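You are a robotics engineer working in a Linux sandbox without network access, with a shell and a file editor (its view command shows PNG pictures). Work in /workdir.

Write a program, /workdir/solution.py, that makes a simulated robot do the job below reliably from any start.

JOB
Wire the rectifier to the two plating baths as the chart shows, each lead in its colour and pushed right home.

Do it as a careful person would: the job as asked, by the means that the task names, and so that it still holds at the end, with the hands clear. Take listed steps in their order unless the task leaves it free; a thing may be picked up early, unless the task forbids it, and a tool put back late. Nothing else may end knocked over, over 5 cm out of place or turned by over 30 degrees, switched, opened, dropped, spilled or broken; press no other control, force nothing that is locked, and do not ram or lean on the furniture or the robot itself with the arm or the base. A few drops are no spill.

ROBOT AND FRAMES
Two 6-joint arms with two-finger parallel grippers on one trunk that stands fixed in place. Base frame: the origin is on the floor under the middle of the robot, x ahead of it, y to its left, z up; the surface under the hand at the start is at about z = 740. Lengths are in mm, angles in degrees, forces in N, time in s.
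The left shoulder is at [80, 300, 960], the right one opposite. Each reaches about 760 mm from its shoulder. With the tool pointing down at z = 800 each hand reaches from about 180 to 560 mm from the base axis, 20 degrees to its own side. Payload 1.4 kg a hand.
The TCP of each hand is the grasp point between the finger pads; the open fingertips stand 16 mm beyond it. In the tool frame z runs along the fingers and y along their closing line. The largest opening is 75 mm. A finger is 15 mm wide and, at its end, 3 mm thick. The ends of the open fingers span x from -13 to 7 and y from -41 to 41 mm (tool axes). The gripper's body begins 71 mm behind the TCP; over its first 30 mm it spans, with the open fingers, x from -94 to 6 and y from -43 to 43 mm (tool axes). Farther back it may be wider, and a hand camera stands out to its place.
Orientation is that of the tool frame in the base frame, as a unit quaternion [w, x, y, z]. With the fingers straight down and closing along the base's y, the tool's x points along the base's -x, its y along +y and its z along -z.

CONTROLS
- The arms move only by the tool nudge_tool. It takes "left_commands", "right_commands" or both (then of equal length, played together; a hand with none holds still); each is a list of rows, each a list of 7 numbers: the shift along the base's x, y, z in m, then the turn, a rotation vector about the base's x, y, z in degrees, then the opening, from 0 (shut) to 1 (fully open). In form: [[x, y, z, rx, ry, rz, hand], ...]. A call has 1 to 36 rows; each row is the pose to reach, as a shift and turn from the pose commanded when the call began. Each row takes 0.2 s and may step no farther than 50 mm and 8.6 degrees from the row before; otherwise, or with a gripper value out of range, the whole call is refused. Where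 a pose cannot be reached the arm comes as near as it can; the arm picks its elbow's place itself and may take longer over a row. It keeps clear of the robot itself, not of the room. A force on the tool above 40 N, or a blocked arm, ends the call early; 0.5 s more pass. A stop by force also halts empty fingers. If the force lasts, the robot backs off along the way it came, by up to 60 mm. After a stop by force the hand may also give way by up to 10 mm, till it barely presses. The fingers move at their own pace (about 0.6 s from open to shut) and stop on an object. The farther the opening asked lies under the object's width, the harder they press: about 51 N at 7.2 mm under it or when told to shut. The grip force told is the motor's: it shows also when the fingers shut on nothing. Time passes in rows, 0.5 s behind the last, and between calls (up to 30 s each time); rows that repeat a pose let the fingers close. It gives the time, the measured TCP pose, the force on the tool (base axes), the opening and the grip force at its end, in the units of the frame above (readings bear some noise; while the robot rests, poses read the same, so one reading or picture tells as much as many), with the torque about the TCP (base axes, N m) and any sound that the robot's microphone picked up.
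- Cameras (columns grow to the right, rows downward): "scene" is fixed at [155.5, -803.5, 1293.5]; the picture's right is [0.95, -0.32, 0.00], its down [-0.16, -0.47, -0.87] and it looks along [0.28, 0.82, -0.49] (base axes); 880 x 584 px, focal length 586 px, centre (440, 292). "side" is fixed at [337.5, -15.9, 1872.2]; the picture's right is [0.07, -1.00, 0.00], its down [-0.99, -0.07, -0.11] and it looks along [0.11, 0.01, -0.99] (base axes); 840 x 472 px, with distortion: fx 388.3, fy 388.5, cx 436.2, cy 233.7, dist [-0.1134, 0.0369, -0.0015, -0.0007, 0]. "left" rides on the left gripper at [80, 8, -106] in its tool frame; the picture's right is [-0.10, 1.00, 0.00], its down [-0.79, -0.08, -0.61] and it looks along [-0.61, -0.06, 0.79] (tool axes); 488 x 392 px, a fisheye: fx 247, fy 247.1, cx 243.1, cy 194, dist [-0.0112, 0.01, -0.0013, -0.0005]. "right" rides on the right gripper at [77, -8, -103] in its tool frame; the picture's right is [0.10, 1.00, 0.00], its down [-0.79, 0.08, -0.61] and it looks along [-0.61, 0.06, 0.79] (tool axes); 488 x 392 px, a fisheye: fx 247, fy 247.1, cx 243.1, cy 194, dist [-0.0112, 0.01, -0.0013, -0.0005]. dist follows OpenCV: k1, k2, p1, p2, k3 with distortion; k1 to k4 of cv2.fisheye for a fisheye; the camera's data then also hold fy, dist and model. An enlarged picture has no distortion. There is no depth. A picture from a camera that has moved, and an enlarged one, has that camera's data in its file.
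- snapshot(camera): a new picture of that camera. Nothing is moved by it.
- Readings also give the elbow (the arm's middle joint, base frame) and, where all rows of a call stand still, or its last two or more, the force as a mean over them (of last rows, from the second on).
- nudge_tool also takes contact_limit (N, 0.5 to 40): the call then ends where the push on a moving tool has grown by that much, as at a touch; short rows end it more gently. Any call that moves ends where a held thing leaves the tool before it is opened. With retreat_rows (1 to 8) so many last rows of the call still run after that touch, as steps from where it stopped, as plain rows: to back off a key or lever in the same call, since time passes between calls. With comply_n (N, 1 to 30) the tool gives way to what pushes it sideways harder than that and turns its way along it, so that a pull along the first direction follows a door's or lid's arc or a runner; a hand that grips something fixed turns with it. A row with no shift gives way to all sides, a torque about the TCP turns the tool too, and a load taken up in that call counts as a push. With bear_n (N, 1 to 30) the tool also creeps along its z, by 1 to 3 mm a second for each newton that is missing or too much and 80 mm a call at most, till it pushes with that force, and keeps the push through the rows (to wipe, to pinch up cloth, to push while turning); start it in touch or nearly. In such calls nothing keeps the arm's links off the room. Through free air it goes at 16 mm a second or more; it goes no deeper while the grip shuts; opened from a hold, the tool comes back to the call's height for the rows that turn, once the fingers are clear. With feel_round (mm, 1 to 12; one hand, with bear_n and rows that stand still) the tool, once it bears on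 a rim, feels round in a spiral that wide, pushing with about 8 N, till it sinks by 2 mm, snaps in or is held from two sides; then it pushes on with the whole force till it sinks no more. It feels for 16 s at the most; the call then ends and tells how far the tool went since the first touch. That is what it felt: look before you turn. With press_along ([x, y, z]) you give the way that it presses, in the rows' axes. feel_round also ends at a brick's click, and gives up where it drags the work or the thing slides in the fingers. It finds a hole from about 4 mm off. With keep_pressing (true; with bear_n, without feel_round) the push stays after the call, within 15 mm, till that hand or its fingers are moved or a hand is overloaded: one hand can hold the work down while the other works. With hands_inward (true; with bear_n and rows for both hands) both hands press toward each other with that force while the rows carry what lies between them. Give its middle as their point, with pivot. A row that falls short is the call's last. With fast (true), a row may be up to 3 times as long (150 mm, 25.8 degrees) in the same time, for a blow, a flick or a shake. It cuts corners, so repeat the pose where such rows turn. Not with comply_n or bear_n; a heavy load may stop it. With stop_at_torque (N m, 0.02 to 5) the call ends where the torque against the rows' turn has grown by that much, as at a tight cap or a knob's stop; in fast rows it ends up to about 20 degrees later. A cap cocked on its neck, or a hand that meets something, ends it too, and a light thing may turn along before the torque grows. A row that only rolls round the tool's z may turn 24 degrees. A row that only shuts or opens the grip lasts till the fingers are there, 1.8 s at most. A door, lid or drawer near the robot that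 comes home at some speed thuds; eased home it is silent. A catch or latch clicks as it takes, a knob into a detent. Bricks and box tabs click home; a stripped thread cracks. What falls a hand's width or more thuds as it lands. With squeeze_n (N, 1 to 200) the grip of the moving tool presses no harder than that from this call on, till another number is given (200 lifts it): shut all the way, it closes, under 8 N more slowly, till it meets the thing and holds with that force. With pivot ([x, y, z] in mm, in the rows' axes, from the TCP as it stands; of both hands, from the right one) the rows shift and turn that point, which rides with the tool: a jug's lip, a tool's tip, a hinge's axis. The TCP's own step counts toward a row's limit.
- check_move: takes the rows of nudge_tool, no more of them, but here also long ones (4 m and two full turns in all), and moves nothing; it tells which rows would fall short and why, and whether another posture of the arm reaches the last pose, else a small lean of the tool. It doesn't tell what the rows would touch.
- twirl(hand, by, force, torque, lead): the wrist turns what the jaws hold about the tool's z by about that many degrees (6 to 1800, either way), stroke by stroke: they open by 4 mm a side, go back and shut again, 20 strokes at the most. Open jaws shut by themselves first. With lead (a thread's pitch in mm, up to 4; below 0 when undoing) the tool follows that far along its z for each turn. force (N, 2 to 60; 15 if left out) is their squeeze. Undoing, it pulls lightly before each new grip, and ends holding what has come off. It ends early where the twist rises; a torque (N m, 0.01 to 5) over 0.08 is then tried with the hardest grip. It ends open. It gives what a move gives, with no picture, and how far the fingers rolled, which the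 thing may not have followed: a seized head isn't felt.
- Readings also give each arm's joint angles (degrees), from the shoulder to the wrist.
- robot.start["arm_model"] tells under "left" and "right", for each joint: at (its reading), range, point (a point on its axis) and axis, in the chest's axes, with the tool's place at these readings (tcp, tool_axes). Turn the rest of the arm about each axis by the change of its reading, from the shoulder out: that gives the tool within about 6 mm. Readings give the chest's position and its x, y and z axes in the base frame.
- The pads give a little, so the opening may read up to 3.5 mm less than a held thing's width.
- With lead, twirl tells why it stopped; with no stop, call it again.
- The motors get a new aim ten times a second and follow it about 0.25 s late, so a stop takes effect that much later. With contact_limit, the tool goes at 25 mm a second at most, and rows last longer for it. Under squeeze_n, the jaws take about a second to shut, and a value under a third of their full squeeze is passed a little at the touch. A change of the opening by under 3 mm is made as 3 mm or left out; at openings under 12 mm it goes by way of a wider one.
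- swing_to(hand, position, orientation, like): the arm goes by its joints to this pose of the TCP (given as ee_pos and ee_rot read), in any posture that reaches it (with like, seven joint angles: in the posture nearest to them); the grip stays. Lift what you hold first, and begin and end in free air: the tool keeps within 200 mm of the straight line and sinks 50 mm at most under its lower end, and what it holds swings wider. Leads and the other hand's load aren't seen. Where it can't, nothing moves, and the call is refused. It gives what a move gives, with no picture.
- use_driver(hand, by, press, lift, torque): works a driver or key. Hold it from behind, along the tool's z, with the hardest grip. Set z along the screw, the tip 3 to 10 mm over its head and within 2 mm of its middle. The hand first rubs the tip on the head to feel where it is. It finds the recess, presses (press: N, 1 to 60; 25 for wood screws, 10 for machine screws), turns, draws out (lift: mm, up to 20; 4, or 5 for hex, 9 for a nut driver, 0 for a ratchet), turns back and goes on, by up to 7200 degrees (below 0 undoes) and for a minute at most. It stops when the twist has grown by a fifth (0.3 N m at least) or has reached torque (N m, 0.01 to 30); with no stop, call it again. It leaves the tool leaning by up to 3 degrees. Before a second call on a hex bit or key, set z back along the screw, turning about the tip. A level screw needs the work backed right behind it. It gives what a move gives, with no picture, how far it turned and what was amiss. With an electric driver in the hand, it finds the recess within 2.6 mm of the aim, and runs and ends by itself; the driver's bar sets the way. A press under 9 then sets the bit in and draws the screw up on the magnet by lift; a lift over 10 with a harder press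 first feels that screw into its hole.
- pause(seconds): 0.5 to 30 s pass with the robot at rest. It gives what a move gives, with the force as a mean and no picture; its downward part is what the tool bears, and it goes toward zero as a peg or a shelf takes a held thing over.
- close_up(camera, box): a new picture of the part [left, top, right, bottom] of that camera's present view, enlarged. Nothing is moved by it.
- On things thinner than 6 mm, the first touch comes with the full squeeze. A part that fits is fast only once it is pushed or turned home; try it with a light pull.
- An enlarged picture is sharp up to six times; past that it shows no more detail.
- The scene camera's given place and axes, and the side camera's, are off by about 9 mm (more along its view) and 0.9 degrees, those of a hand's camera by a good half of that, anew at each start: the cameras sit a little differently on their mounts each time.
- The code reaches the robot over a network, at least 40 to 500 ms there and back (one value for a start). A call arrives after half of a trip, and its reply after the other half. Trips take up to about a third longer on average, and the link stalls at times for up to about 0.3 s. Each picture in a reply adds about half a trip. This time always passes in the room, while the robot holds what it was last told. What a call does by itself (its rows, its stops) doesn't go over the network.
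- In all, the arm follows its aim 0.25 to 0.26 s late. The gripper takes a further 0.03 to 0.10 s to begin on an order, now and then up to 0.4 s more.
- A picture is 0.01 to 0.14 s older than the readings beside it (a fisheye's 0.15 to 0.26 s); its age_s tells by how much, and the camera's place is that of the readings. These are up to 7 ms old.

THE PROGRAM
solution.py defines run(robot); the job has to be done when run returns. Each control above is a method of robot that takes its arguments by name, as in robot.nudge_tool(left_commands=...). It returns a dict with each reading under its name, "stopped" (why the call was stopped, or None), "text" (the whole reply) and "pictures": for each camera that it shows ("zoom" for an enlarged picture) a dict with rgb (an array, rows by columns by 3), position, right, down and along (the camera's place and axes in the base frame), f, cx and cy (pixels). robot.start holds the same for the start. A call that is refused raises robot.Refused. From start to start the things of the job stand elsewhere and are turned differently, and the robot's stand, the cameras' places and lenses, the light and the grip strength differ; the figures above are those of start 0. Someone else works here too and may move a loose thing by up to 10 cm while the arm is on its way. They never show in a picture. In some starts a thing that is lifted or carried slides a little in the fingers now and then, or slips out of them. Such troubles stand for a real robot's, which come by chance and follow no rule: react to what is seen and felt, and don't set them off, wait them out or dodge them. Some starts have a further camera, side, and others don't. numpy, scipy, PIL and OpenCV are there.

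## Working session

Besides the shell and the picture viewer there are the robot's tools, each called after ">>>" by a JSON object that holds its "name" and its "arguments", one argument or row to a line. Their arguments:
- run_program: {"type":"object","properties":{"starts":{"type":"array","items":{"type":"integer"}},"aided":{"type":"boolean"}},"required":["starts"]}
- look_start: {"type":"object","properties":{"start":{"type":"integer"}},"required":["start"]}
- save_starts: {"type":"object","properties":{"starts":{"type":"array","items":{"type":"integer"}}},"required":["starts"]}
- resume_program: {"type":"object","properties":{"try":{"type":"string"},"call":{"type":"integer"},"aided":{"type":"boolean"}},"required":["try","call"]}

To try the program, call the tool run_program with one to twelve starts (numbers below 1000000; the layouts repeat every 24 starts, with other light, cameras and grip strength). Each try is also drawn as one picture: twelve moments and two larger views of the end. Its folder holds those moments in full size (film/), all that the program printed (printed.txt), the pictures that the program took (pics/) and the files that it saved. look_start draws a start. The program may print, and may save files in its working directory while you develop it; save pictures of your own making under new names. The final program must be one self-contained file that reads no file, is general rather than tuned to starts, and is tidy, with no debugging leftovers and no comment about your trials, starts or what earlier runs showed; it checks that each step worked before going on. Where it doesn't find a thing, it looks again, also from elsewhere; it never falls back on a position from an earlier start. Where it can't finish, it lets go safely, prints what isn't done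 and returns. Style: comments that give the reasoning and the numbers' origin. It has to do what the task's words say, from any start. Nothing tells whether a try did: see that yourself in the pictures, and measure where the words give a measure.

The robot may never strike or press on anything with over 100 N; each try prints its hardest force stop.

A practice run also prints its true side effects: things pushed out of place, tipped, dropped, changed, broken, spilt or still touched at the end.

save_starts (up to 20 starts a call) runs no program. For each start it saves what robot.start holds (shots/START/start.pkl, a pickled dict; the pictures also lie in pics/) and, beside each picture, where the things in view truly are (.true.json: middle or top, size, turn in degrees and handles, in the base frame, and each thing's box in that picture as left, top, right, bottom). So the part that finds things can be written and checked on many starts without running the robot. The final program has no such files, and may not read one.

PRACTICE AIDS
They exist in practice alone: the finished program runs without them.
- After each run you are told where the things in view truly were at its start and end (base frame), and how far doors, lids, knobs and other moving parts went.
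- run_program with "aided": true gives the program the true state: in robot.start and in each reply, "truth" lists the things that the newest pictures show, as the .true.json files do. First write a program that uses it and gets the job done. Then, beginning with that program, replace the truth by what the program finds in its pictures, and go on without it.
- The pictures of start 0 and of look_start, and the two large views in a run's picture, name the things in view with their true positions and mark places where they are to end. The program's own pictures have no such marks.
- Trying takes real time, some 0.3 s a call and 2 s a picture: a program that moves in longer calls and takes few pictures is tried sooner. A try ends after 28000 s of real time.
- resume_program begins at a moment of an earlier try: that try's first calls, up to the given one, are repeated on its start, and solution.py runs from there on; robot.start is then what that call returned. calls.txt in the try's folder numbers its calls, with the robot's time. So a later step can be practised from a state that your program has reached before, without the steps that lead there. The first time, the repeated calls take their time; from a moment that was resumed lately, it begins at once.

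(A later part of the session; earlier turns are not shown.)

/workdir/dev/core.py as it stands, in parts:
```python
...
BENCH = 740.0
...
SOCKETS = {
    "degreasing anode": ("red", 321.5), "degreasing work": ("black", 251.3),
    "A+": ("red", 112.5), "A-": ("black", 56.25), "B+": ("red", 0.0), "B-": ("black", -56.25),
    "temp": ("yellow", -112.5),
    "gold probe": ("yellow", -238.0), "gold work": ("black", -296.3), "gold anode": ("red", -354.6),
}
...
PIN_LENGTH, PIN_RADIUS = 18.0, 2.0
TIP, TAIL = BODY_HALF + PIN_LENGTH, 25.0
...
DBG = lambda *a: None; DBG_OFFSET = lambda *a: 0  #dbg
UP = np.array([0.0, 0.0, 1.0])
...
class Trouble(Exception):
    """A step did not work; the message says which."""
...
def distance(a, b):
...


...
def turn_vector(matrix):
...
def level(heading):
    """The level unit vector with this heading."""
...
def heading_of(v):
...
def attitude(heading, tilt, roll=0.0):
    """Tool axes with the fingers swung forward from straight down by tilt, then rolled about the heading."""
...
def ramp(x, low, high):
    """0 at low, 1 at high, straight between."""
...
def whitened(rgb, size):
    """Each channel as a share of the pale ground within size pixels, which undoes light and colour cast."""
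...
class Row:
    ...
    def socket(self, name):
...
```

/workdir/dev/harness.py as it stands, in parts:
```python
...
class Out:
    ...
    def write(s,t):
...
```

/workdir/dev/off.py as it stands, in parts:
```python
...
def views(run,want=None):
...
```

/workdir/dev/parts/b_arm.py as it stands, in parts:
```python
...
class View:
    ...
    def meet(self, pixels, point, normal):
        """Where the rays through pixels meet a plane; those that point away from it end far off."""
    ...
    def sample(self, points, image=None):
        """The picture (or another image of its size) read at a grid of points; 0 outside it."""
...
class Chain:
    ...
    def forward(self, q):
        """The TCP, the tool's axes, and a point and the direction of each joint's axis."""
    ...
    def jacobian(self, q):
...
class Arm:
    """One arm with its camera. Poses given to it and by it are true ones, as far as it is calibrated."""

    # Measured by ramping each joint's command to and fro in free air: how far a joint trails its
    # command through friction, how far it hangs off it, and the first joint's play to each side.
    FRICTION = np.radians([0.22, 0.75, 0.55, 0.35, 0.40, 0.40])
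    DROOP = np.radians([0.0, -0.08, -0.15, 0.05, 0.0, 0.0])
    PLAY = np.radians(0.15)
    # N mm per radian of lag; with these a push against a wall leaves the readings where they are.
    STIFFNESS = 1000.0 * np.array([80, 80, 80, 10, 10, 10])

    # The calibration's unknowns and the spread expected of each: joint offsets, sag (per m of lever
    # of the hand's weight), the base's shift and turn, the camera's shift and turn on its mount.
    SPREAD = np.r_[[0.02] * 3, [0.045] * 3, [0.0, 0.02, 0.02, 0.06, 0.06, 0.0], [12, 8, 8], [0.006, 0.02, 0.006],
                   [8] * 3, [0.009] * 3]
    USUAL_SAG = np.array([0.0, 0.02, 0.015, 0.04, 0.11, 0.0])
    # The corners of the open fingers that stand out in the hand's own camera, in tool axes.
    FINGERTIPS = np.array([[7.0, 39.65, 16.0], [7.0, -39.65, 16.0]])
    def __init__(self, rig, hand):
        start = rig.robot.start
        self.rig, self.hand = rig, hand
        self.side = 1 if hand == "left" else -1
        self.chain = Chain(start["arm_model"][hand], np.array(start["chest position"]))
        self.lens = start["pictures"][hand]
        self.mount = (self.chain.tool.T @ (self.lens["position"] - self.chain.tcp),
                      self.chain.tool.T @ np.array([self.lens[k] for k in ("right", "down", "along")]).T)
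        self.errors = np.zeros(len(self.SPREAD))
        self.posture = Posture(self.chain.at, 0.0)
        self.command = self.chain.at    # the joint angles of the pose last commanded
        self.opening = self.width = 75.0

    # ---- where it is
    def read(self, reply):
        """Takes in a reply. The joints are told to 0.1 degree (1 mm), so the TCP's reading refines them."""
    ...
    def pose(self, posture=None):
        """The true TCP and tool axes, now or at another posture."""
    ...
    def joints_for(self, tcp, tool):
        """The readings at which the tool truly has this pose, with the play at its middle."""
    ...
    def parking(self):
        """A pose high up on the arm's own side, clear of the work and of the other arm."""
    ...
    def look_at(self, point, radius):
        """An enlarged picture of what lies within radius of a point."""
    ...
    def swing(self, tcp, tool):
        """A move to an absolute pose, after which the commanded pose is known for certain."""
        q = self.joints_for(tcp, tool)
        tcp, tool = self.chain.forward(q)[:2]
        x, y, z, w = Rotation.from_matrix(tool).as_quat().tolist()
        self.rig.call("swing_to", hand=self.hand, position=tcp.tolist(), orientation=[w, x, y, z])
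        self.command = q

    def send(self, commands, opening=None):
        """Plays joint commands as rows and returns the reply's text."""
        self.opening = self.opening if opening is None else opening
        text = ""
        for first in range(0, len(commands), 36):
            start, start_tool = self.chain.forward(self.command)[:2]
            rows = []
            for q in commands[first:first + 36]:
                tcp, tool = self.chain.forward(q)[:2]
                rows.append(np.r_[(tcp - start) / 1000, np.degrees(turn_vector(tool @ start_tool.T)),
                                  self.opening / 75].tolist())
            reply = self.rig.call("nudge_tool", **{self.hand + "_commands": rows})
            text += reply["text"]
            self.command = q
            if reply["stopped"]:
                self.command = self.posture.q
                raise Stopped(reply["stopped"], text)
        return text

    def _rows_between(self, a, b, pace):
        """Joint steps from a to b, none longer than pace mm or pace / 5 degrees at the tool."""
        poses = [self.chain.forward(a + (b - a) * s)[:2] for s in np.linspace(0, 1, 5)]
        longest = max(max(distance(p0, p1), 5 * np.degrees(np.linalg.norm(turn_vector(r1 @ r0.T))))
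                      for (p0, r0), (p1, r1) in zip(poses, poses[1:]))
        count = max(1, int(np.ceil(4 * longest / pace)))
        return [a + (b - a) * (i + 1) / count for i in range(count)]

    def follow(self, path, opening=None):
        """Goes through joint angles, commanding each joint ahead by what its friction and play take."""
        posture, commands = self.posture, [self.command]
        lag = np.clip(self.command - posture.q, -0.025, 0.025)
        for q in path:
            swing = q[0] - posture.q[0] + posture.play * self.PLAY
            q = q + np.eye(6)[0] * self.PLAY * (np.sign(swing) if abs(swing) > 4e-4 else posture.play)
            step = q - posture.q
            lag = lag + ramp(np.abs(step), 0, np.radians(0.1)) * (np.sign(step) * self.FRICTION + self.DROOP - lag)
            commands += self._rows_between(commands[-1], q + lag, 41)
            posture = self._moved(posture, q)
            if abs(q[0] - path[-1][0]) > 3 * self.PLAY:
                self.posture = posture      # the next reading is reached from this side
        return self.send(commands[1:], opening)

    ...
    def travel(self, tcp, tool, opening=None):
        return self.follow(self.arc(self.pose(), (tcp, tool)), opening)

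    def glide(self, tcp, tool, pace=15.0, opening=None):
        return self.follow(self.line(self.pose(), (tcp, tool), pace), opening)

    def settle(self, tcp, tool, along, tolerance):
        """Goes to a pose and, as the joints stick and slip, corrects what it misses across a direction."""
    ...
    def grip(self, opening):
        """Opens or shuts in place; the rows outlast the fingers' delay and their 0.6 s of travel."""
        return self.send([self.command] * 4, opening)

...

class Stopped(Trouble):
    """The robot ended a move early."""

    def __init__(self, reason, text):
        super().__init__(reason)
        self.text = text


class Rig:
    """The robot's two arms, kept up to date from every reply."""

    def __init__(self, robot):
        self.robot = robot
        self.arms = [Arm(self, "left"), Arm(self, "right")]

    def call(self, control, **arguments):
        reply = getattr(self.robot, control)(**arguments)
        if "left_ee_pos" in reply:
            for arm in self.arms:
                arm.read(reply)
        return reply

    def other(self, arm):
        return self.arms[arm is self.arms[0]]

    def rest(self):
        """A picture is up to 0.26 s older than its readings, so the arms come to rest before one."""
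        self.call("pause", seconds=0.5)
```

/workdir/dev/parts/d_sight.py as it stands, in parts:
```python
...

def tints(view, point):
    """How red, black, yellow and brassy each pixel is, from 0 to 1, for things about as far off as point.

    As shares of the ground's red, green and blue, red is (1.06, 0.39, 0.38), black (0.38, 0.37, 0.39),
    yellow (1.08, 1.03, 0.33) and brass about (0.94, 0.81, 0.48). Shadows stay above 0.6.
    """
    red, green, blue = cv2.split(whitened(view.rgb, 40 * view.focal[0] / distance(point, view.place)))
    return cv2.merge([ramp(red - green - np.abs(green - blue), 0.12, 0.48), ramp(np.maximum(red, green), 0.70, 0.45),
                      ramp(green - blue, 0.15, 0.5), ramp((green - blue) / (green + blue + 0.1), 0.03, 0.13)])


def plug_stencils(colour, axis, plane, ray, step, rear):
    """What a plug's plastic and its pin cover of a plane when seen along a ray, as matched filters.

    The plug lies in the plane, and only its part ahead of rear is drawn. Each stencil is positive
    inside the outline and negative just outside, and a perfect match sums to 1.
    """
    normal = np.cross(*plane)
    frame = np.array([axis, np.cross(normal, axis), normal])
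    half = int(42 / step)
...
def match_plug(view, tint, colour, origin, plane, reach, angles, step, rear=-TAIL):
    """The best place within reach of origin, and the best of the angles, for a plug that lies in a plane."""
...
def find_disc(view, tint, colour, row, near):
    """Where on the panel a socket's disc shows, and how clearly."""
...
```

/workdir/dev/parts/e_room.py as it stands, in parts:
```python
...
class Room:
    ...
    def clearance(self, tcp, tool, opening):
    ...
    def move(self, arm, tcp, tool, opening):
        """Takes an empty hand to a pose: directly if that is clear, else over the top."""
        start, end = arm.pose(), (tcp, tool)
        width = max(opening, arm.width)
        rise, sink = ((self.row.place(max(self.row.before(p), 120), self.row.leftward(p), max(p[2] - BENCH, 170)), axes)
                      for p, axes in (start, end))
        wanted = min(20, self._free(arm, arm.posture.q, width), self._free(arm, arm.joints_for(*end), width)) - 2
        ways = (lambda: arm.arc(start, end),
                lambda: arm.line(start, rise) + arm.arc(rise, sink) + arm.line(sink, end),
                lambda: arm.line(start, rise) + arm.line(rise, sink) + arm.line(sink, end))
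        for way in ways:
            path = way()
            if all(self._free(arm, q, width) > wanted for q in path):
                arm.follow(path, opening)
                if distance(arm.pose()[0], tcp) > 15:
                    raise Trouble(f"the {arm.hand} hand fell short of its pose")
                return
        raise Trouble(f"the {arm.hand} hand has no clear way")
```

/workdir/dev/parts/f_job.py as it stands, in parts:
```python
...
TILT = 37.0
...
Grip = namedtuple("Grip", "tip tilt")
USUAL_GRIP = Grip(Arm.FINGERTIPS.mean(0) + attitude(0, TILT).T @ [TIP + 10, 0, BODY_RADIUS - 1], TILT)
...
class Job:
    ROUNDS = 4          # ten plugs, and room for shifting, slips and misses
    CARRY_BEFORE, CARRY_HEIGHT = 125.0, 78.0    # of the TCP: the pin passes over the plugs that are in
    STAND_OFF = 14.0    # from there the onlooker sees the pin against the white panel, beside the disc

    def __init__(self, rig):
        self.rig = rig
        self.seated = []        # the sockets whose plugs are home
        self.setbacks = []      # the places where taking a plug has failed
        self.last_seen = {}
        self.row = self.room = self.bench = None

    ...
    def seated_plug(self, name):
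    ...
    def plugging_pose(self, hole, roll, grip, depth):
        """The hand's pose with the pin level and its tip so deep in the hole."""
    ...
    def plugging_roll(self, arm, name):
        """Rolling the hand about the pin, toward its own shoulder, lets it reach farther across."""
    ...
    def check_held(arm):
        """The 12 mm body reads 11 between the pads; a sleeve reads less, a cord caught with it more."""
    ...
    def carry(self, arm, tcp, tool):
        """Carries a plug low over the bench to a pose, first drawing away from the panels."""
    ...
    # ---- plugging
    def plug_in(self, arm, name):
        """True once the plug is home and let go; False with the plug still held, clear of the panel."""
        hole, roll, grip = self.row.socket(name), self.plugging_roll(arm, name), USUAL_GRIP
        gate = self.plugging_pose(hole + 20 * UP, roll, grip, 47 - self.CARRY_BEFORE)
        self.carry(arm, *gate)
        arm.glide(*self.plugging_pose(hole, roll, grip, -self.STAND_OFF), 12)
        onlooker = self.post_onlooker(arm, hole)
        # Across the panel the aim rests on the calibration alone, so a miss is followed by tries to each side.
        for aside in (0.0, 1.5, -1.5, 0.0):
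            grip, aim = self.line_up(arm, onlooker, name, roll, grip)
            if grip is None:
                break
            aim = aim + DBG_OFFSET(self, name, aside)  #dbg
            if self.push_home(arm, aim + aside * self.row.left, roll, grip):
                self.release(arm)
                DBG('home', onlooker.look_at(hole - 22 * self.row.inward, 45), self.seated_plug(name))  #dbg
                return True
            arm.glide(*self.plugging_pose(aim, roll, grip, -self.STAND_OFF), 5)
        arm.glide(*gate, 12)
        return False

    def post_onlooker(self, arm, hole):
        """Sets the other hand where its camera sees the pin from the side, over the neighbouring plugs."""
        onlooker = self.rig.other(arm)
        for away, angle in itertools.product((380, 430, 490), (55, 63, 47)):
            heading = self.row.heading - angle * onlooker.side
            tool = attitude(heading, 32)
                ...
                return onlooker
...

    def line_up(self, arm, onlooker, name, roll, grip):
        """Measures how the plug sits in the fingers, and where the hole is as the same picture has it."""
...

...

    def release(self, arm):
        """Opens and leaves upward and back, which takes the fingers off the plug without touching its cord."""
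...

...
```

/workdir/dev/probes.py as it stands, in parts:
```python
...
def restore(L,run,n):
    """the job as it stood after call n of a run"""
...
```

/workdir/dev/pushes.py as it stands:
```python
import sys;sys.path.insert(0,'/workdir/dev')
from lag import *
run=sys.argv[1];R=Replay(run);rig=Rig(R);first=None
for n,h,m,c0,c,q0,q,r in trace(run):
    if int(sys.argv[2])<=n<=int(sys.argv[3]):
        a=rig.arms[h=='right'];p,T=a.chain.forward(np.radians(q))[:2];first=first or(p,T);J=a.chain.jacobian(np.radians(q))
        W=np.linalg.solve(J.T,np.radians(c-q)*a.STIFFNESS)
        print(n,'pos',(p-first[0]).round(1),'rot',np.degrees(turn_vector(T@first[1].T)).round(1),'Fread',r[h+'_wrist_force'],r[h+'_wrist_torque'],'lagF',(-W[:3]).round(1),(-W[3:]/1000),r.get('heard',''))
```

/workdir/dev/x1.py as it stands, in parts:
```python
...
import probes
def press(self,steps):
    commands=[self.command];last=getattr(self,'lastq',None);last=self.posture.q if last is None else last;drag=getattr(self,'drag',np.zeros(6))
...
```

```bash
cd /workdir
python3 - <<'E'
p='dev/parts/b_arm.py';s=open(p).read()
a=s.index("    def press(self");b=s.index("class Stopped")
s=s[:a]+'''    def press(self, steps):
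        """Goes through steps of (tcp, tool, force), pushing with that force at that pose.

        The wrist is eight times softer than the shoulder, so a command that is merely shifted ahead
        bends the wrist and drags the tip downward. Each joint is instead given the lag at which it
        bears its own share of the force.
        """
        last, drag, commands = self.posture.q, 0.0, [self.command]
        for tcp, tool, force in steps:
            q = self.joints_for(tcp, tool)
            q[0] += self.posture.play * self.PLAY
            drag = drag + ramp(np.abs(q - last), 0, np.radians(0.15)) * (np.sign(q - last) * self.FRICTION - drag)
            share = force @ self.chain.jacobian(q)[:3] / self.STIFFNESS
            commands += self._rows_between(commands[-1], q + drag + self.DROOP + share, 25)
            last = q
        self.send(commands[1:])


'''+s[b:]
s=s.replace("np.array([80, 80, 80, 10, 10, 10])","np.array([75, 75, 75, 9.4, 9.4, 9.4])")
a=s.index("class Stopped");b=s.index("class Rig")
s=s[:a]+s[b:]
a=s.index("    def send(self");b=s.index("    def _rows_between")
s=s[:a]+'''    def send(self, commands, opening=None):
        """Plays joint commands as rows, which count from the pose last commanded."""
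        self.opening = self.opening if opening is None else opening
        for first in range(0, len(commands), 36):
            start, start_tool = self.chain.forward(self.command)[:2]
            rows = []
            for q in commands[first:first + 36]:
                tcp, tool = self.chain.forward(q)[:2]
                rows.append(np.r_[(tcp - start) / 1000, np.degrees(turn_vector(tool @ start_tool.T)),
                                  self.opening / 75].tolist())
            reply = self.rig.call("nudge_tool", **{self.hand + "_commands": rows})
            self.command = q
            if reply["stopped"] or "out of reach" in reply["text"]:
                self.command, self.adrift = self.posture.q, True
                raise Trouble(f"the {self.hand} hand's move ended early ({reply['stopped'] or 'out of reach'})")

'''+s[b:]
s=s.replace("""        self.command = q

    def send""","""        self.command, self.adrift = q, False

    def send""")
s=s.replace("""        self.opening = self.width = 75.0
""","""        self.adrift = True              # whether these are only a guess
        self.opening = self.width = 75.0
""")
for x in("return self.send(commands[1:], opening)","return self.follow(self.arc","return self.follow(self.line","return self.send([self.command]"): s=s.replace(x,x[7:])
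s=s.replace("""        self.arms = [Arm(self, "left"), Arm(self, "right")]

    def call(self, control, **arguments):
        reply = getattr(self.robot, control)(**arguments)
""","""        self.arms = [Arm(self, "left"), Arm(self, "right")]
        self.snaps = 0      # how often a plug was heard to snap home

    def call(self, control, **arguments):
        try:
            reply = getattr(self.robot, control)(**arguments)
        except self.robot.Refused as refusal:
            raise Trouble(f"{control} was refused ({refusal})") from refusal
        self.snaps += "snap" in str(reply.get("heard"))
""")
open(p,'w').write(s)

p='dev/parts/d_sight.py';s=open(p).read()
s=s.replace("def tints(view, point):","def tints(view, point, span=40):")
s=s.replace("""Shadows stay above 0.6.
""","""Shadows stay above 0.6. The ground is
    sought within span mm.
""")
s=s.replace("whitened(view.rgb, 40 * view.focal","whitened(view.rgb, span * view.focal")
s=s.replace("def plug_stencils(",'''def newly_covered(view, earlier, row):
    """How surely each pixel shows a thing that an earlier view from there lacks, and not just a shadow."""
    points = view.meet(np.indices(view.rgb.shape[1::-1]).T, row.middle, row.inward)
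    now, then = (np.log(cv2.GaussianBlur(v.sample(points), (0, 0), 1.2) + 12) for v in (view, earlier))
    change = now - then - np.median(now - then, (0, 1))
    return ramp(np.max([np.ptp(change, axis=-1), change.max(-1), -change.min(-1) - 0.25], 0), 0.06, 0.2)


def plug_stencils(''')
open(p,'w').write(s)

p='dev/parts/f_job.py';s=open(p).read()
s=s.replace("ROUNDS = 4  ","ROUNDS = 16 ")
a=s.index("    def plug_in(self");b=s.index("    def post_onlooker")
s=s[:a]+'''    def plug_in(self, arm, name):
        """True once the plug is home and let go; False with the plug still held, clear of the panel."""
        hole, roll, grip = self.row.socket(name), self.plugging_roll(arm, name), USUAL_GRIP
        gate = self.plugging_pose(hole + 20 * UP, roll, grip, 47 - self.CARRY_BEFORE)
        self.carry(arm, *gate)
        onlooker = self.post_onlooker(arm, hole)
        self.rig.rest()
        bare = self.look_on(onlooker, hole)
        for _ in range(3):
            grip = self.line_up(arm, bare, name, roll, grip)
            if grip is None:
                break
            if self.push_home(arm, hole, roll, grip):
                self.release(arm)
                DBG('home', self.look_on(onlooker, hole), self.seated_plug(name))  #dbg
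                return True
        arm.glide(*gate, 12)
        self.room.move(onlooker, *onlooker.parking(), 75)
        return False

    def look_on(self, onlooker, hole):
        return onlooker.look_at(hole - 22 * self.row.inward, 45)

'''+s[b:]
a=s.index("    def line_up(self");b=s.index("    def release(")
s=s[:a]+'''    def line_up(self, arm, bare, name, roll, grip):
        """Holds the plug before its socket and measures how it sits in the fingers; None if too badly."""
        hole, colour = self.row.socket(name), SOCKETS[name][0]
        disc, clarity = find_disc(bare, tints(bare, hole), colour, self.row, hole)
        for _ in range(3):
            arm.glide(*self.plugging_pose(hole, roll, grip, -self.STAND_OFF), 8)
            self.rig.rest()
            self.check_held(arm)
            view = self.look_on(self.rig.other(arm), hole)
            tint = tints(view, hole, 100) * newly_covered(view, bare, self.row)[..., None]
            if clarity > 0.5:
                view.place = view.place + hole - disc   # so the pin is measured against the socket itself
            tcp, tool = arm.pose()
            plane = (tool @ attitude(0, TILT).T).T[::2]     # ahead and up, midway between the pads
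            plug = match_plug(view, tint, colour, tcp + tool @ USUAL_GRIP.tip - TIP * plane[0], plane, 14,
                              range(-48, 49, 6), 0.5, rear=4)
            angle = heading_of(plane @ plug.axis)
            plug = match_plug(view, tint, colour, plug.middle, plane, 1.6, angle + np.arange(-4, 4.1), 0.2, rear=4)
            seen = Grip(tool.T @ (plug.middle + TIP * plug.axis - tcp), TILT - heading_of(plane @ plug.axis))
            print('   held', attitude(0, TILT) @ (seen.tip - USUAL_GRIP.tip), round(seen.tilt, 1), round(plug.score, 2), 'disc', disc - hole, round(clarity, 2)); DBG('held', view, plug, hole)  #dbg
            if plug.score < 0.5 or abs(seen.tilt - TILT) > 14 or self.room.clearance(
                    *self.plugging_pose(hole, roll, seen, PIN_LENGTH), 12) < 0:
                return None
            if distance(seen.tip, grip.tip) < 5:
                return seen
            grip = seen
        return None

    def push_home(self, arm, hole, roll, grip):
        """Feels for the hole, slides the pin in and presses till it snaps. True if it did."""
        axes = np.array([self.row.inward, self.row.left, UP])
        snaps = self.rig.snaps

        def tip():
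            tcp, tool = arm.pose()
            return axes @ (tcp + tool @ grip.tip - hole)

        def step(depth, force, rock=0.0):
            return *self.plugging_pose(hole, roll, grip._replace(tilt=grip.tilt + rock), depth), force @ axes

        arm.settle(*self.plugging_pose(hole, roll, grip, -3), axes[0], 0.8)
        print('   lined', tip())  #dbg
        arm.press([step(depth, [push, 0, 0]) for depth, push in ((-1.5, 0), (0, 0), (1.5, 1.5), (3, 3), (5, 4))])
        print('   touch', tip())  #dbg
        # The round tip finds the hole by itself from 1 mm off. From farther, it is led round on the
        # disc under a light push, by a sideways force that grows until it overcomes friction.
        for sway in (0, 1.8, 2.5, 3.2, 4.0, None):
            depth = tip()[0]
            if depth > 6:
                break
            if sway is None:
                return False
            circle = [step(depth - 1, [2, *(sway * level(angle)[:2] * [1, 1.2])]) for angle in range(0, 360, 45) if sway]
            arm.press(circle + [step(depth + 1, [4, 0, 0]), step(depth + 4, [5, 0, 0])])
            print('   sway', sway, tip())  #dbg
        print('   in', arm.hand, tip())  #dbg
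        hole = hole + tip()[1:] @ axes[1:]
        # The pin slides freely for 13 mm. Beyond, it jams unless it is true to a degree, so it is rocked.
        arm.press([step(d, [6, 0, 0]) for d in np.linspace(depth, 14, 4)])
        last = 6
        for push in (11, 15, 18, 20, 22, 22):
            depth = tip()[0] - self.GIVE * last
            arm.press([step(depth + 1, [push, 0, 0], rock) for rock in (1, 2, 3, 2, 1, 0, -1, -2, -3, -2, -1, 0)])
            last = push
            print('   push', push, tip() - [self.GIVE * push, 0, 0])  #dbg
            if self.rig.snaps > snaps:
                break
        arm.press([step(tip()[0] - self.GIVE * last, [0, 0, 0])])
        return self.rig.snaps > snaps

'''+s[b:]
s=s.replace("""
    def __init__(self, rig):
        self.rig = rig
        self.seated""","""    GIVE = 0.22         # mm per N by which the arm bends under a push, unseen by its readings

    def __init__(self, rig):
        self.rig = rig
        self.seated""")
s=s.replace("force @ axes\n","np.dot(force, axes)\n")
open(p,'w').write(s)

p='dev/parts/e_room.py';s=open(p).read()
s=s.replace("""                arm.follow(path, opening)
""","""                arm.follow(path, opening)
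                if arm.adrift and tcp[2] > BENCH + 200:
                    arm.swing(tcp, tool)
""")
open(p,'w').write(s)
E
cat > dev/chk.py <<'E'
"""summary of runs: rounds, troubles, forces"""
import sys,re,glob
for d in sorted(sum((glob.glob(f'/workdir/runs/{a}*') for a in sys.argv[1:]),[]),key=lambda d:(d.split('_')[0],int(d.split('start')[1]))):
    t=open(d+'/out.txt').read();L=t.split('\n')
    F=[re.search(r'push (\d+)',L[i+1]).group(1) for i,l in enumerate(L) if 'heard: snap' in l and 'push' in L[i+1]]
    print(d.split('/')[-1],'home',t.count('is home in'),'laid',t.count('lay down'),'lined',t.count('lined'),'sways',len(re.findall(r'sway [1-9]',t)),'F',' '.join(F),'|',L[-2])
    for l in L:
        if re.search('Starting|Stopped|Not done|Error|REFUSED|NOTE',l) or('>' in l and 'heard: snap' not in l): print('    ',l[:200])
E
python3 dev/build.py dev
```

```text
(no output)
```

>>> {"name": "run_program", "arguments": {
  "starts": [17,4,16,15,1,2,5,6],
  "aided": true
}}

```text
start 17: the program ran to its end; ended at 441 s after 267 calls; force stops 2, the hardest at 40 N; side effects: line red4 a is still touched; picture: runs/019_start17/film.png
truly, at the start (base frame, mm): red lead middle [449.0, 17.0, 742.0]; red plug middle [451.0, 269.0, 746.0], turned 97.0 degrees; red plug middle [447.0, -235.0, 746.0], turned 68.0 degrees; black lead middle [322.0, -73.0, 742.0]; black plug middle [319.0, 179.0, 746.0], turned 84.0 degrees; black plug middle [324.0, -325.0, 746.0], turned 72.0 degrees; yellow lead middle [495.0, -257.0, 742.0]; yellow plug middle [512.0, -6.0, 746.0], turned 79.0 degrees; yellow plug middle [478.0, -509.0, 746.0], turned 91.0 degrees; black lead middle [286.0, -248.0, 742.0]; black plug middle [275.0, 3.0, 746.0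], turned 86.0 degrees; black plug middle [297.0, -500.0, 746.0], turned 74.0 degrees; red lead middle [371.0, -202.0, 742.0]; red plug middle [371.0, 50.0, 746.0], turned 98.0 degrees; red plug middle [372.0, -454.0, 746.0], turned 69.0 degrees
truly, at the end (base frame, mm): red lead middle [405.0, 109.0, 761.0]; red plug middle [529.0, 220.0, 785.0], turned 18.0 degrees; red plug middle [529.0, 12.0, 785.0], turned 133.0 degrees; black lead middle [322.0, -73.0, 742.0]; black plug middle [319.0, 179.0, 746.0], turned 82.0 degrees; black plug middle [324.0, -325.0, 746.0], turned 74.0 degrees; yellow lead middle [469.0, -269.0, 758.0]; yellow plug middle [529.0, -212.0, 785.0], turned 53.0 degrees; yellow plug middle [529.0, -337.0, 785.0], turned -148.0 degrees; black lead middle [286.0, -248.0, 742.0]; black plug middle [275.0, 3.0, 746.0], turned 86.0 degrees; black plug middle [297.0, -500.0, 746.0], turned 74.0 degrees; red lead middle [431.0, -280.0, 759.0]; red plug middle [518.0, -100.0, 784.0], turned 70.0 degrees; red plug middle [527.0, -453.0, 785.0], turned -147.0 degrees; wiring chart middle [881.0, -108.0, 1013.0], turned -91.0 degrees
[ WARN:0@75.625] global loadsave.cpp:1063 imwrite_ Unsupported depth image for selected encoder is fallbacked to CV_8U.

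start 4: the program ran to its end; ended at 431 s after 257 calls; force stops 3, the hardest at 40 N; side effects: line black3 a is still touched; picture: runs/019_start4/film.png
truly, at the start (base frame, mm): red lead middle [424.0, 74.0, 742.0]; red plug middle [459.0, 324.0, 746.0], turned 75.0 degrees; red plug middle [401.0, -177.0, 746.0], turned 74.0 degrees; black lead middle [296.0, 202.0, 742.0]; black plug middle [287.0, 453.0, 746.0], turned 86.0 degrees; black plug middle [305.0, -50.0, 746.0], turned 74.0 degrees; yellow lead middle [451.0, -43.0, 742.0]; yellow plug middle [462.0, 209.0, 746.0], turned 82.0 degrees; yellow plug middle [444.0, -295.0, 746.0], turned 94.0 degrees; black lead middle [240.0, -81.0, 742.0]; black plug middle [248.0, 171.0, 746.0], turned 82.0 degrees; black plug middle [231.0, -333.0, 746.0], turned 70.0 degrees; red lead middle [363.0, -38.0, 742.0]; red plug middle [345.0, 213.0, 746.0], turned 102.0 degrees; red plug middle [381.0, -290.0, 746.0], turned 73.0 degrees
truly, at the end (base frame, mm): red lead middle [399.0, 194.0, 755.0]; red plug middle [482.0, 374.0, 746.0], turned -4.0 degrees; red plug middle [479.0, 162.0, 785.0], turned 115.0 degrees; black lead middle [351.0, 196.0, 761.0]; black plug middle [479.0, 300.0, 785.0], turned -53.0 degrees; black plug middle [477.0, 106.0, 785.0], turned 49.0 degrees; yellow lead middle [398.0, -35.0, 752.0]; yellow plug middle [462.0, 192.0, 746.0], turned -2.0 degrees; yellow plug middle [479.0, -187.0, 785.0], turned -160.0 degrees; black lead middle [294.0, -139.0, 751.0]; black plug middle [476.0, -5.0, 785.0], turned 82.0 degrees; black plug middle [231.0, -364.0, 746.0], turned 83.0 degrees; red lead middle [363.0, -38.0, 742.0]; red plug middle [345.0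, 213.0, 746.0], turned 143.0 degrees; red plug middle [381.0, -290.0, 746.0], turned 76.0 degrees; wiring chart middle [830.0, 52.0, 1013.0], turned -90.0 degrees
[ WARN:0@86.176] global loadsave.cpp:1063 imwrite_ Unsupported depth image for selected encoder is fallbacked to CV_8U.

start 16: the program ran to its end; ended at 607 s after 343 calls; force stops 2, the hardest at 40 N; side effects: line red4 a is still touched; picture: runs/019_start16/film.png
truly, at the start (base frame, mm): red lead middle [403.0, 27.0, 742.0]; red plug middle [388.0, 279.0, 746.0], turned 101.0 degrees; red plug middle [419.0, -224.0, 746.0], turned 72.0 degrees; black lead middle [307.0, -61.0, 742.0]; black plug middle [329.0, 189.0, 746.0], turned -10.0 degrees; black plug middle [278.0, -311.0, 746.0], turned 46.0 degrees; yellow lead middle [434.0, -214.0, 742.0]; yellow plug middle [452.0, 38.0, 746.0], turned 79.0 degrees; yellow plug middle [416.0, -465.0, 746.0], turned 91.0 degrees; black lead middle [231.0, -59.0, 742.0]; black plug middle [233.0, 193.0, 746.0], turned 83.0 degrees; black plug middle [229.0, -311.0, 746.0], turned 71.0 degrees; red lead middle [315.0, -209.0, 743.0]; red plug middle [313.0, 43.0, 746.0], turned -85.0 degrees; red plug middle [312.0, -461.0, 746.0], turned 78.0 degrees
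truly, at the end (base frame, mm): red lead middle [419.0, 94.0, 769.0]; red plug middle [479.0, 270.0, 785.0], turned -88.0 degrees; red plug middle [479.0, 62.0, 785.0], turned 159.0 degrees; black lead middle [410.0, -166.0, 766.0]; black plug middle [479.0, -106.0, 785.0], turned 87.0 degrees; black plug middle [479.0, -345.0, 785.0], turned 89.0 degrees; yellow lead middle [427.0, -237.0, 776.0]; yellow plug middle [479.0, -162.0, 785.0], turned -90.0 degrees; yellow plug middle [478.0, -287.0, 785.0], turned 166.0 degrees; black lead middle [231.0, -59.0, 742.0]; black plug middle [233.0, 193.0, 746.0], turned 81.0 degrees; black plug middle [229.0, -311.0, 746.0], turned 72.0 degrees; red lead middle [391.0, -233.0, 757.0]; red plug middle [478.0, -50.0, 785.0], turned 84.0 degrees; red plug middle [479.0, -403.0, 785.0], turned -171.0 degrees; wiring chart middle [833.0, -45.0, 1013.0], turned -91.0 degrees
[ WARN:0@88.691] global loadsave.cpp:1063 imwrite_ Unsupported depth image for selected encoder is fallbacked to CV_8U.

start 15: the program ran to its end; ended at 668 s after 392 calls; force stops 3, the hardest at 40 N; side effects: none; picture: runs/019_start15/film.png
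truly, at the start (base frame, mm): red lead middle [452.0, 140.0, 743.0]; red plug middle [443.0, 392.0, 746.0], turned 82.0 degrees; red plug middle [466.0, -111.0, 746.0], turned -57.0 degrees; black lead middle [322.0, 129.0, 743.0]; black plug middle [321.0, 380.0, 746.0], turned 16.0 degrees; black plug middle [326.0, -121.0, 746.0], turned 154.0 degrees; yellow lead middle [434.0, 9.0, 742.0]; yellow plug middle [424.0, 261.0, 746.0], turned 72.0 degrees; yellow plug middle [460.0, -241.0, 746.0], turned 73.0 degrees; black lead middle [300.0, -35.0, 743.0]; black plug middle [312.0, 216.0, 746.0], turned -59.0 degrees; black plug middle [290.0, -286.0, 746.0], turned 7.0 degrees; red lead middle [464.0, 16.0, 743.0]; red plug middle [515.0, 260.0, 746.0], turned 138.0 degrees; red plug middle [423.0, -227.0, 746.0], turned 12.0 degrees
truly, at the end (base frame, mm): red lead middle [348.0, 256.0, 744.0]; red plug middle [438.0, 431.0, 746.0], turned -71.0 degrees; red plug middle [452.0, 211.0, 746.0], turned -29.0 degrees; black lead middle [321.0, 129.0, 743.0]; black plug middle [321.0, 380.0, 746.0], turned 68.0 degrees; black plug middle [326.0, -121.0, 746.0], turned 117.0 degrees; yellow lead middle [352.0, 59.0, 746.0]; yellow plug middle [433.0, 290.0, 746.0], turned 98.0 degrees; yellow plug middle [385.0, -163.0, 746.0], turned -50.0 degrees; black lead middle [299.0, -35.0, 743.0]; black plug middle [300.0, 215.0, 746.0], turned -42.0 degrees; black plug middle [290.0, -286.0, 746.0], turned 59.0 degrees; red lead middle [436.0, -70.0, 763.0]; red plug middle [529.0, 100.0, 785.0], turned 63.0 degrees; red plug middle [529.0, -253.0, 785.0], turned -95.0 degrees
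[ WARN:0@74.922] global loadsave.cpp:1063 imwrite_ Unsupported depth image for selected encoder is fallbacked to CV_8U.

start 1: the program ran to its end; ended at 816 s after 444 calls; force stops 0; side effects: none; picture: runs/019_start1/film.png
truly, at the start (base frame, mm): red lead middle [383.0, 166.0, 743.0]; red plug middle [325.0, 411.0, 746.0], turned -9.0 degrees; red plug middle [440.0, -79.0, 746.0], turned 84.0 degrees; black lead middle [334.0, 161.0, 742.0]; black plug middle [379.0, 409.0, 746.0], turned 89.0 degrees; black plug middle [294.0, -87.0, 746.0], turned 72.0 degrees; yellow lead middle [455.0, -87.0, 742.0]; yellow plug middle [461.0, 165.0, 746.0], turned 77.0 degrees; yellow plug middle [448.0, -339.0, 746.0], turned 92.0 degrees; black lead middle [302.0, -131.0, 743.0]; black plug middle [299.0, 120.0, 746.0], turned -89.0 degrees; black plug middle [294.0, -383.0, 746.0], turned 42.0 degrees; red lead middle [341.0, 10.0, 743.0]; red plug middle [326.0, 262.0, 746.0], turned -83.0 degrees; red plug middle [351.0, -242.0, 746.0], turned 74.0 degrees
truly, at the end (base frame, mm): red lead middle [357.0, 247.0, 758.0]; red plug middle [479.0, 370.0, 785.0], turned -39.0 degrees; red plug middle [479.0, 162.0, 785.0], turned 130.0 degrees; black lead middle [397.0, 143.0, 768.0]; black plug middle [479.0, 300.0, 785.0], turned -73.0 degrees; black plug middle [476.0, 106.0, 785.0], turned 125.0 degrees; yellow lead middle [408.0, -53.0, 751.0]; yellow plug middle [461.0, 169.0, 746.0], turned 1.0 degrees; yellow plug middle [479.0, -187.0, 785.0], turned 134.0 degrees; black lead middle [366.0, -149.0, 760.0]; black plug middle [479.0, -6.0, 785.0], turned 90.0 degrees; black plug middle [479.0, -245.0, 785.0], turned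 90.0 degrees; red lead middle [389.0, -126.0, 759.0]; red plug middle [479.0, 50.0, 785.0], turned 0.0 degrees; red plug middle [479.0, -303.0, 785.0], turned -174.0 degrees
[ WARN:0@84.334] global loadsave.cpp:1063 imwrite_ Unsupported depth image for selected encoder is fallbacked to CV_8U.

start 2: the program ran to its end; ended at 332 s after 196 calls; force stops 2, the hardest at 40 N; side effects: line red4 a is still touched; picture: runs/019_start2/film.png
truly, at the start (base frame, mm): red lead middle [449.0, 2.0, 742.0]; red plug middle [441.0, 254.0, 746.0], turned 100.0 degrees; red plug middle [457.0, -250.0, 746.0], turned 70.0 degrees; black lead middle [358.0, 53.0, 742.0]; black plug middle [389.0, 303.0, 746.0], turned 77.0 degrees; black plug middle [327.0, -197.0, 746.0], turned 65.0 degrees; yellow lead middle [405.0, -40.0, 742.0]; yellow plug middle [407.0, 212.0, 746.0], turned 89.0 degrees; yellow plug middle [403.0, -292.0, 746.0], turned 89.0 degrees; black lead middle [306.0, -84.0, 742.0]; black plug middle [312.0, 168.0, 746.0], turned 82.0 degrees; black plug middle [300.0, -336.0, 746.0], turned 71.0 degrees; red lead middle [413.0, -262.0, 743.0]; red plug middle [397.0, -10.0, 746.0], turned -86.0 degrees; red plug middle [427.0, -513.0, 746.0], turned 66.0 degrees
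truly, at the end (base frame, mm): red lead middle [410.0, 141.0, 761.0]; red plug middle [529.0, 270.0, 785.0], turned 10.0 degrees; red plug middle [529.0, 62.0, 785.0], turned 90.0 degrees; black lead middle [341.0, 57.0, 742.0]; black plug middle [389.0, 304.0, 746.0], turned 30.0 degrees; black plug middle [328.0, -193.0, 746.0], turned 49.0 degrees; yellow lead middle [404.0, -40.0, 742.0]; yellow plug middle [407.0, 212.0, 746.0], turned 40.0 degrees; yellow plug middle [402.0, -292.0, 746.0], turned 40.0 degrees; black lead middle [306.0, -84.0, 742.0]; black plug middle [312.0, 168.0, 746.0], turned 79.0 degrees; black plug middle [300.0, -336.0, 746.0], turned 71.0 degrees; red lead middle [437.0, -228.0, 759.0]; red plug middle [528.0, -50.0, 785.0], turned 91.0 degrees; red plug middle [529.0, -403.0, 785.0], turned -164.0 degrees; wiring chart middle [883.0, -57.0, 1013.0], turned -89.0 degrees
[ WARN:0@87.117] global loadsave.cpp:1063 imwrite_ Unsupported depth image for selected encoder is fallbacked to CV_8U.

start 5: the program ran to its end; ended at 737 s after 406 calls; force stops 0; side effects: none; picture: runs/019_start5/film.png
truly, at the start (base frame, mm): red lead middle [482.0, -5.0, 742.0]; red plug middle [509.0, 246.0, 746.0], turned 92.0 degrees; red plug middle [456.0, -255.0, 746.0], turned 53.0 degrees; black lead middle [330.0, 29.0, 742.0]; black plug middle [316.0, 280.0, 746.0], turned 87.0 degrees; black plug middle [344.0, -223.0, 746.0], turned 75.0 degrees; yellow lead middle [416.0, -42.0, 742.0]; yellow plug middle [411.0, 210.0, 746.0], turned 84.0 degrees; yellow plug middle [421.0, -294.0, 746.0], turned 96.0 degrees; black lead middle [387.0, -208.0, 742.0]; black plug middle [397.0, 44.0, 746.0], turned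 81.0 degrees; black plug middle [377.0, -460.0, 746.0], turned 70.0 degrees; red lead middle [498.0, -171.0, 743.0]; red plug middle [486.0, 81.0, 746.0], turned -86.0 degrees; red plug middle [510.0, -423.0, 746.0], turned 85.0 degrees
truly, at the end (base frame, mm): red lead middle [440.0, 157.0, 762.0]; red plug middle [529.0, 320.0, 785.0], turned -34.0 degrees; red plug middle [529.0, 112.0, 785.0], turned -92.0 degrees; black lead middle [402.0, 141.0, 761.0]; black plug middle [528.0, 250.0, 785.0], turned 103.0 degrees; black plug middle [529.0, 56.0, 785.0], turned 134.0 degrees; yellow lead middle [404.0, -171.0, 761.0]; yellow plug middle [529.0, -112.0, 785.0], turned 52.0 degrees; yellow plug middle [529.0, -237.0, 785.0], turned -178.0 degrees; black lead middle [406.0, -172.0, 762.0]; black plug middle [529.0, -56.0, 785.0], turned 108.0 degrees; black plug middle [529.0, -295.0, 785.0], turned -170.0 degrees; red lead middle [445.0, -160.0, 762.0]; red plug middle [529.0, 0.0, 785.0], turned -170.0 degrees; red plug middle [528.0, -353.0, 785.0], turned -129.0 degrees
[ WARN:0@90.657] global loadsave.cpp:1063 imwrite_ Unsupported depth image for selected encoder is fallbacked to CV_8U.

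start 6: the program ran to its end; ended at 491 s after 253 calls; force stops 0; side effects: line black1 a is still touched; picture: runs/019_start6/film.png
truly, at the start (base frame, mm): red lead middle [371.0, 51.0, 742.0]; red plug middle [339.0, 301.0, 746.0], turned 96.0 degrees; red plug middle [402.0, -199.0, 746.0], turned 79.0 degrees; black lead middle [297.0, 67.0, 742.0]; black plug middle [297.0, 319.0, 746.0], turned 84.0 degrees; black plug middle [285.0, -185.0, 746.0], turned 80.0 degrees; yellow lead middle [419.0, -49.0, 742.0]; yellow plug middle [377.0, 200.0, 746.0], turned 88.0 degrees; yellow plug middle [460.0, -297.0, 746.0], turned 102.0 degrees; black lead middle [342.0, -180.0, 742.0]; black plug middle [353.0, 72.0, 746.0], turned 79.0 degrees; black plug middle [330.0, -432.0, 746.0], turned 69.0 degrees; red lead middle [320.0, -30.0, 742.0]; red plug middle [341.0, 221.0, 746.0], turned 86.0 degrees; red plug middle [298.0, -281.0, 746.0], turned 68.0 degrees
truly, at the end (base frame, mm): red lead middle [408.0, 133.0, 753.0]; red plug middle [325.0, 295.0, 746.0], turned -47.0 degrees; red plug middle [478.0, 112.0, 785.0], turned 116.0 degrees; black lead middle [243.0, 52.0, 755.0]; black plug middle [307.0, 247.0, 802.0], turned -68.0 degrees; black plug middle [284.0, -184.0, 746.0], turned 162.0 degrees; yellow lead middle [414.0, -190.0, 755.0]; yellow plug middle [478.0, -112.0, 785.0], turned -62.0 degrees; yellow plug middle [482.0, -394.0, 746.0], turned 171.0 degrees; black lead middle [359.0, -192.0, 760.0]; black plug middle [479.0, -56.0, 785.0], turned -41.0 degrees; black plug middle [478.0, -295.0, 785.0], turned 121.0 degrees; red lead middle [317.0, -30.0, 742.0]; red plug middle [341.0, 221.0, 746.0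], turned 91.0 degrees; red plug middle [297.0, -281.0, 746.0], turned 163.0 degrees
[ WARN:0@86.687] global loadsave.cpp:1063 imwrite_ Unsupported depth image for selected encoder is fallbacked to CV_8U.
```

```bash
cd /workdir; python3 dev/chk.py 019
```

```text
019_start1 home 9 laid 0 lined 9 sways 2 F 15 15 18 18 15 15 18 15 15 |  444 wall 1179 cpu 97
      386 Starting this step over: no loose plug is in sight and in reach.
      395 Starting this step over: no loose plug is in sight and in reach.
      404 Starting this step over: no loose plug is in sight and in reach.
      413 Starting this step over: no loose plug is in sight and in reach.
      422 Starting this step over: no loose plug is in sight and in reach.
      431 Starting this step over: no loose plug is in sight and in reach.
      440 Starting this step over: no loose plug is in sight and in reach.
      444 Not done: no plug in temp.
019_start2 home 3 laid 0 lined 4 sways 1 F 15 15 11 |  196 wall 455 cpu 42
      194 Starting this step over: the right hand's move ended early (stopped in row 11 (right hand): the force on the tool passed its limit at 40 N (the readings are from after the stop); the commanded po
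      196    > stopped in row 8 (right hand): the force on the tool passed its limit at 40 N (the readings are from after the stop); the commanded pose is now the measured one
      196 Stopped: the right hand's move ended early (stopped in row 8 (right hand): the force on the tool passed its limit at 40 N (the readings are from after the stop); the commanded pose is now the mea
      196 Not done: no plug in degreasing work, A-, B+, B-, temp, gold probe, gold work.
019_start4 home 4 laid 0 lined 5 sways 2 F 15 18 15 15 |  257 wall 566 cpu 67
      220    > stopped in row 1 (right hand): the force on the tool passed its limit at 40 N (the readings are from after the stop); the commanded pose is now the measured one
      220 Starting this step over: the right hand's move ended early (stopped in row 1 (right hand): the force on the tool passed its limit at 40 N (the readings are from after the stop); the commanded pos
      255 Starting this step over: the right hand's move ended early (stopped in row 10 (right hand): the force on the tool passed its limit at 40 N (the readings are from after the stop); the commanded po
      257    > stopped in row 9 (right hand): the force on the tool passed its limit at 40 N (the readings are from after the stop); the commanded pose is now the measured one
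      257 Stopped: the right hand's move ended early (stopped in row 9 (right hand): the force on the tool passed its limit at 40 N (the readings are from after the stop); the commanded pose is now the mea
      257 Not done: no plug in degreasing anode, B+, B-, temp, gold work, gold anode.
019_start5 home 10 laid 0 lined 10 sways 4 F 18 11 15 11 11 15 15 20 11 18 |  406 wall 1007 cpu 72
019_start6 home 4 laid 1 lined 4 sways 2 F 15 15 11 15 |  253 wall 609 cpu 63
      216    > the left forearm leant on something, up to 14 N
      217    > the left forearm leant on something, up to 9 N
      218    > the left forearm leant on something, up to 5 N
      219    > the left forearm leant on something, up to 19 N
      220    > the left forearm leant on something, up to 12 N
      220 Starting this step over: the left hand does not hold a plug squarely (0.0 mm).
      221    > the left forearm leant on something, up to 8 N
      222    > the left forearm leant on something, up to 8 N
      251    > left hand out of reach, approached as far as the arm can: row 8 (row 8: the arm would meet the robot's body; short by 10.0 mm and 4.0 degrees)
      251 Starting this step over: the left hand's move ended early (out of reach).
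      253    > left hand out of reach, approached as far as the arm can: row 1 (row 1: the arm would meet the robot's body; short by 13.0 mm and 1.0 degrees)
      253 Stopped: the left hand's move ended early (out of reach).
      253 Not done: no plug in degreasing anode, degreasing work, A-, B+, gold probe, gold anode.
019_start15 home 2 laid 1 lined 8 sways 12 F 15 18 |  392 wall 1127 cpu 100
      122 Starting this step over: the left hand's move ended early (stopped in row 10 (left hand): the force on the tool passed its limit at 40 N (the readings are from after the stop); the commanded pose
      123    > heard: pop
      267 Starting this step over: the left hand's move ended early (stopped in row 11 (left hand): the force on the tool passed its limit at 40 N (the readings are from after the stop); the commanded pose
      268    > heard: pop
      303 Starting this step over: the left hand's move ended early (stopped in row 11 (left hand): the force on the tool passed its limit at 40 N (the readings are from after the stop); the commanded pose
      304    > heard: pop
      309 Starting this step over: the right hand fell short of its pose.
      314 Starting this step over: the right hand fell short of its pose.
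      318 Starting this step over: the right hand fell short of its pose.
      328 Starting this step over: the right hand fell short of its pose.
      332 Starting this step over: the right hand fell short of its pose.
      336 Starting this step over: the right hand fell short of its pose.
      346 Starting this step over: the right hand fell short of its pose.
      356 Starting this step over: the right hand fell short of its pose.
      366 Starting this step over: the right hand fell short of its pose.
      386 Starting this step over: the right hand fell short of its pose.
      392 Stopped: the right hand fell short of its pose.
      392 Not done: no plug in degreasing anode, degreasing work, A+, A-, B-, temp, gold probe, gold work.
019_start16 home 7 laid 0 lined 8 sways 0 F 11 18 15 15 18 11 15 |  343 wall 854 cpu 69
      341 Starting this step over: the right hand's move ended early (stopped in row 10 (right hand): the force on the tool passed its limit at 40 N (the readings are from after the stop); the commanded po
      343    > stopped in row 9 (right hand): the force on the tool passed its limit at 40 N (the readings are from after the stop); the commanded pose is now the measured one
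      343 Stopped: the right hand's move ended early (stopped in row 9 (right hand): the force on the tool passed its limit at 40 N (the readings are from after the stop); the commanded pose is now the mea
      343 Not done: no plug in degreasing work, A-, B+.
019_start17 home 5 laid 0 lined 6 sways 2 F 15 15 18 11 11 |  267 wall 578 cpu 54
      265    > stopped in row 9 (right hand): the force on the tool passed its limit at 40 N (the readings are from after the stop); the commanded pose is now the measured one
      265 Starting this step over: the right hand's move ended early (stopped in row 9 (right hand): the force on the tool passed its limit at 40 N (the readings are from after the stop); the commanded pos
      267    > stopped in row 8 (right hand): the force on the tool passed its limit at 40 N (the readings are from after the stop); the commanded pose is now the measured one
      267 Stopped: the right hand's move ended early (stopped in row 8 (right hand): the force on the tool passed its limit at 40 N (the readings are from after the stop); the commanded pose is now the mea
      267 Not done: no plug in degreasing work, A-, B+, B-, gold work.
```

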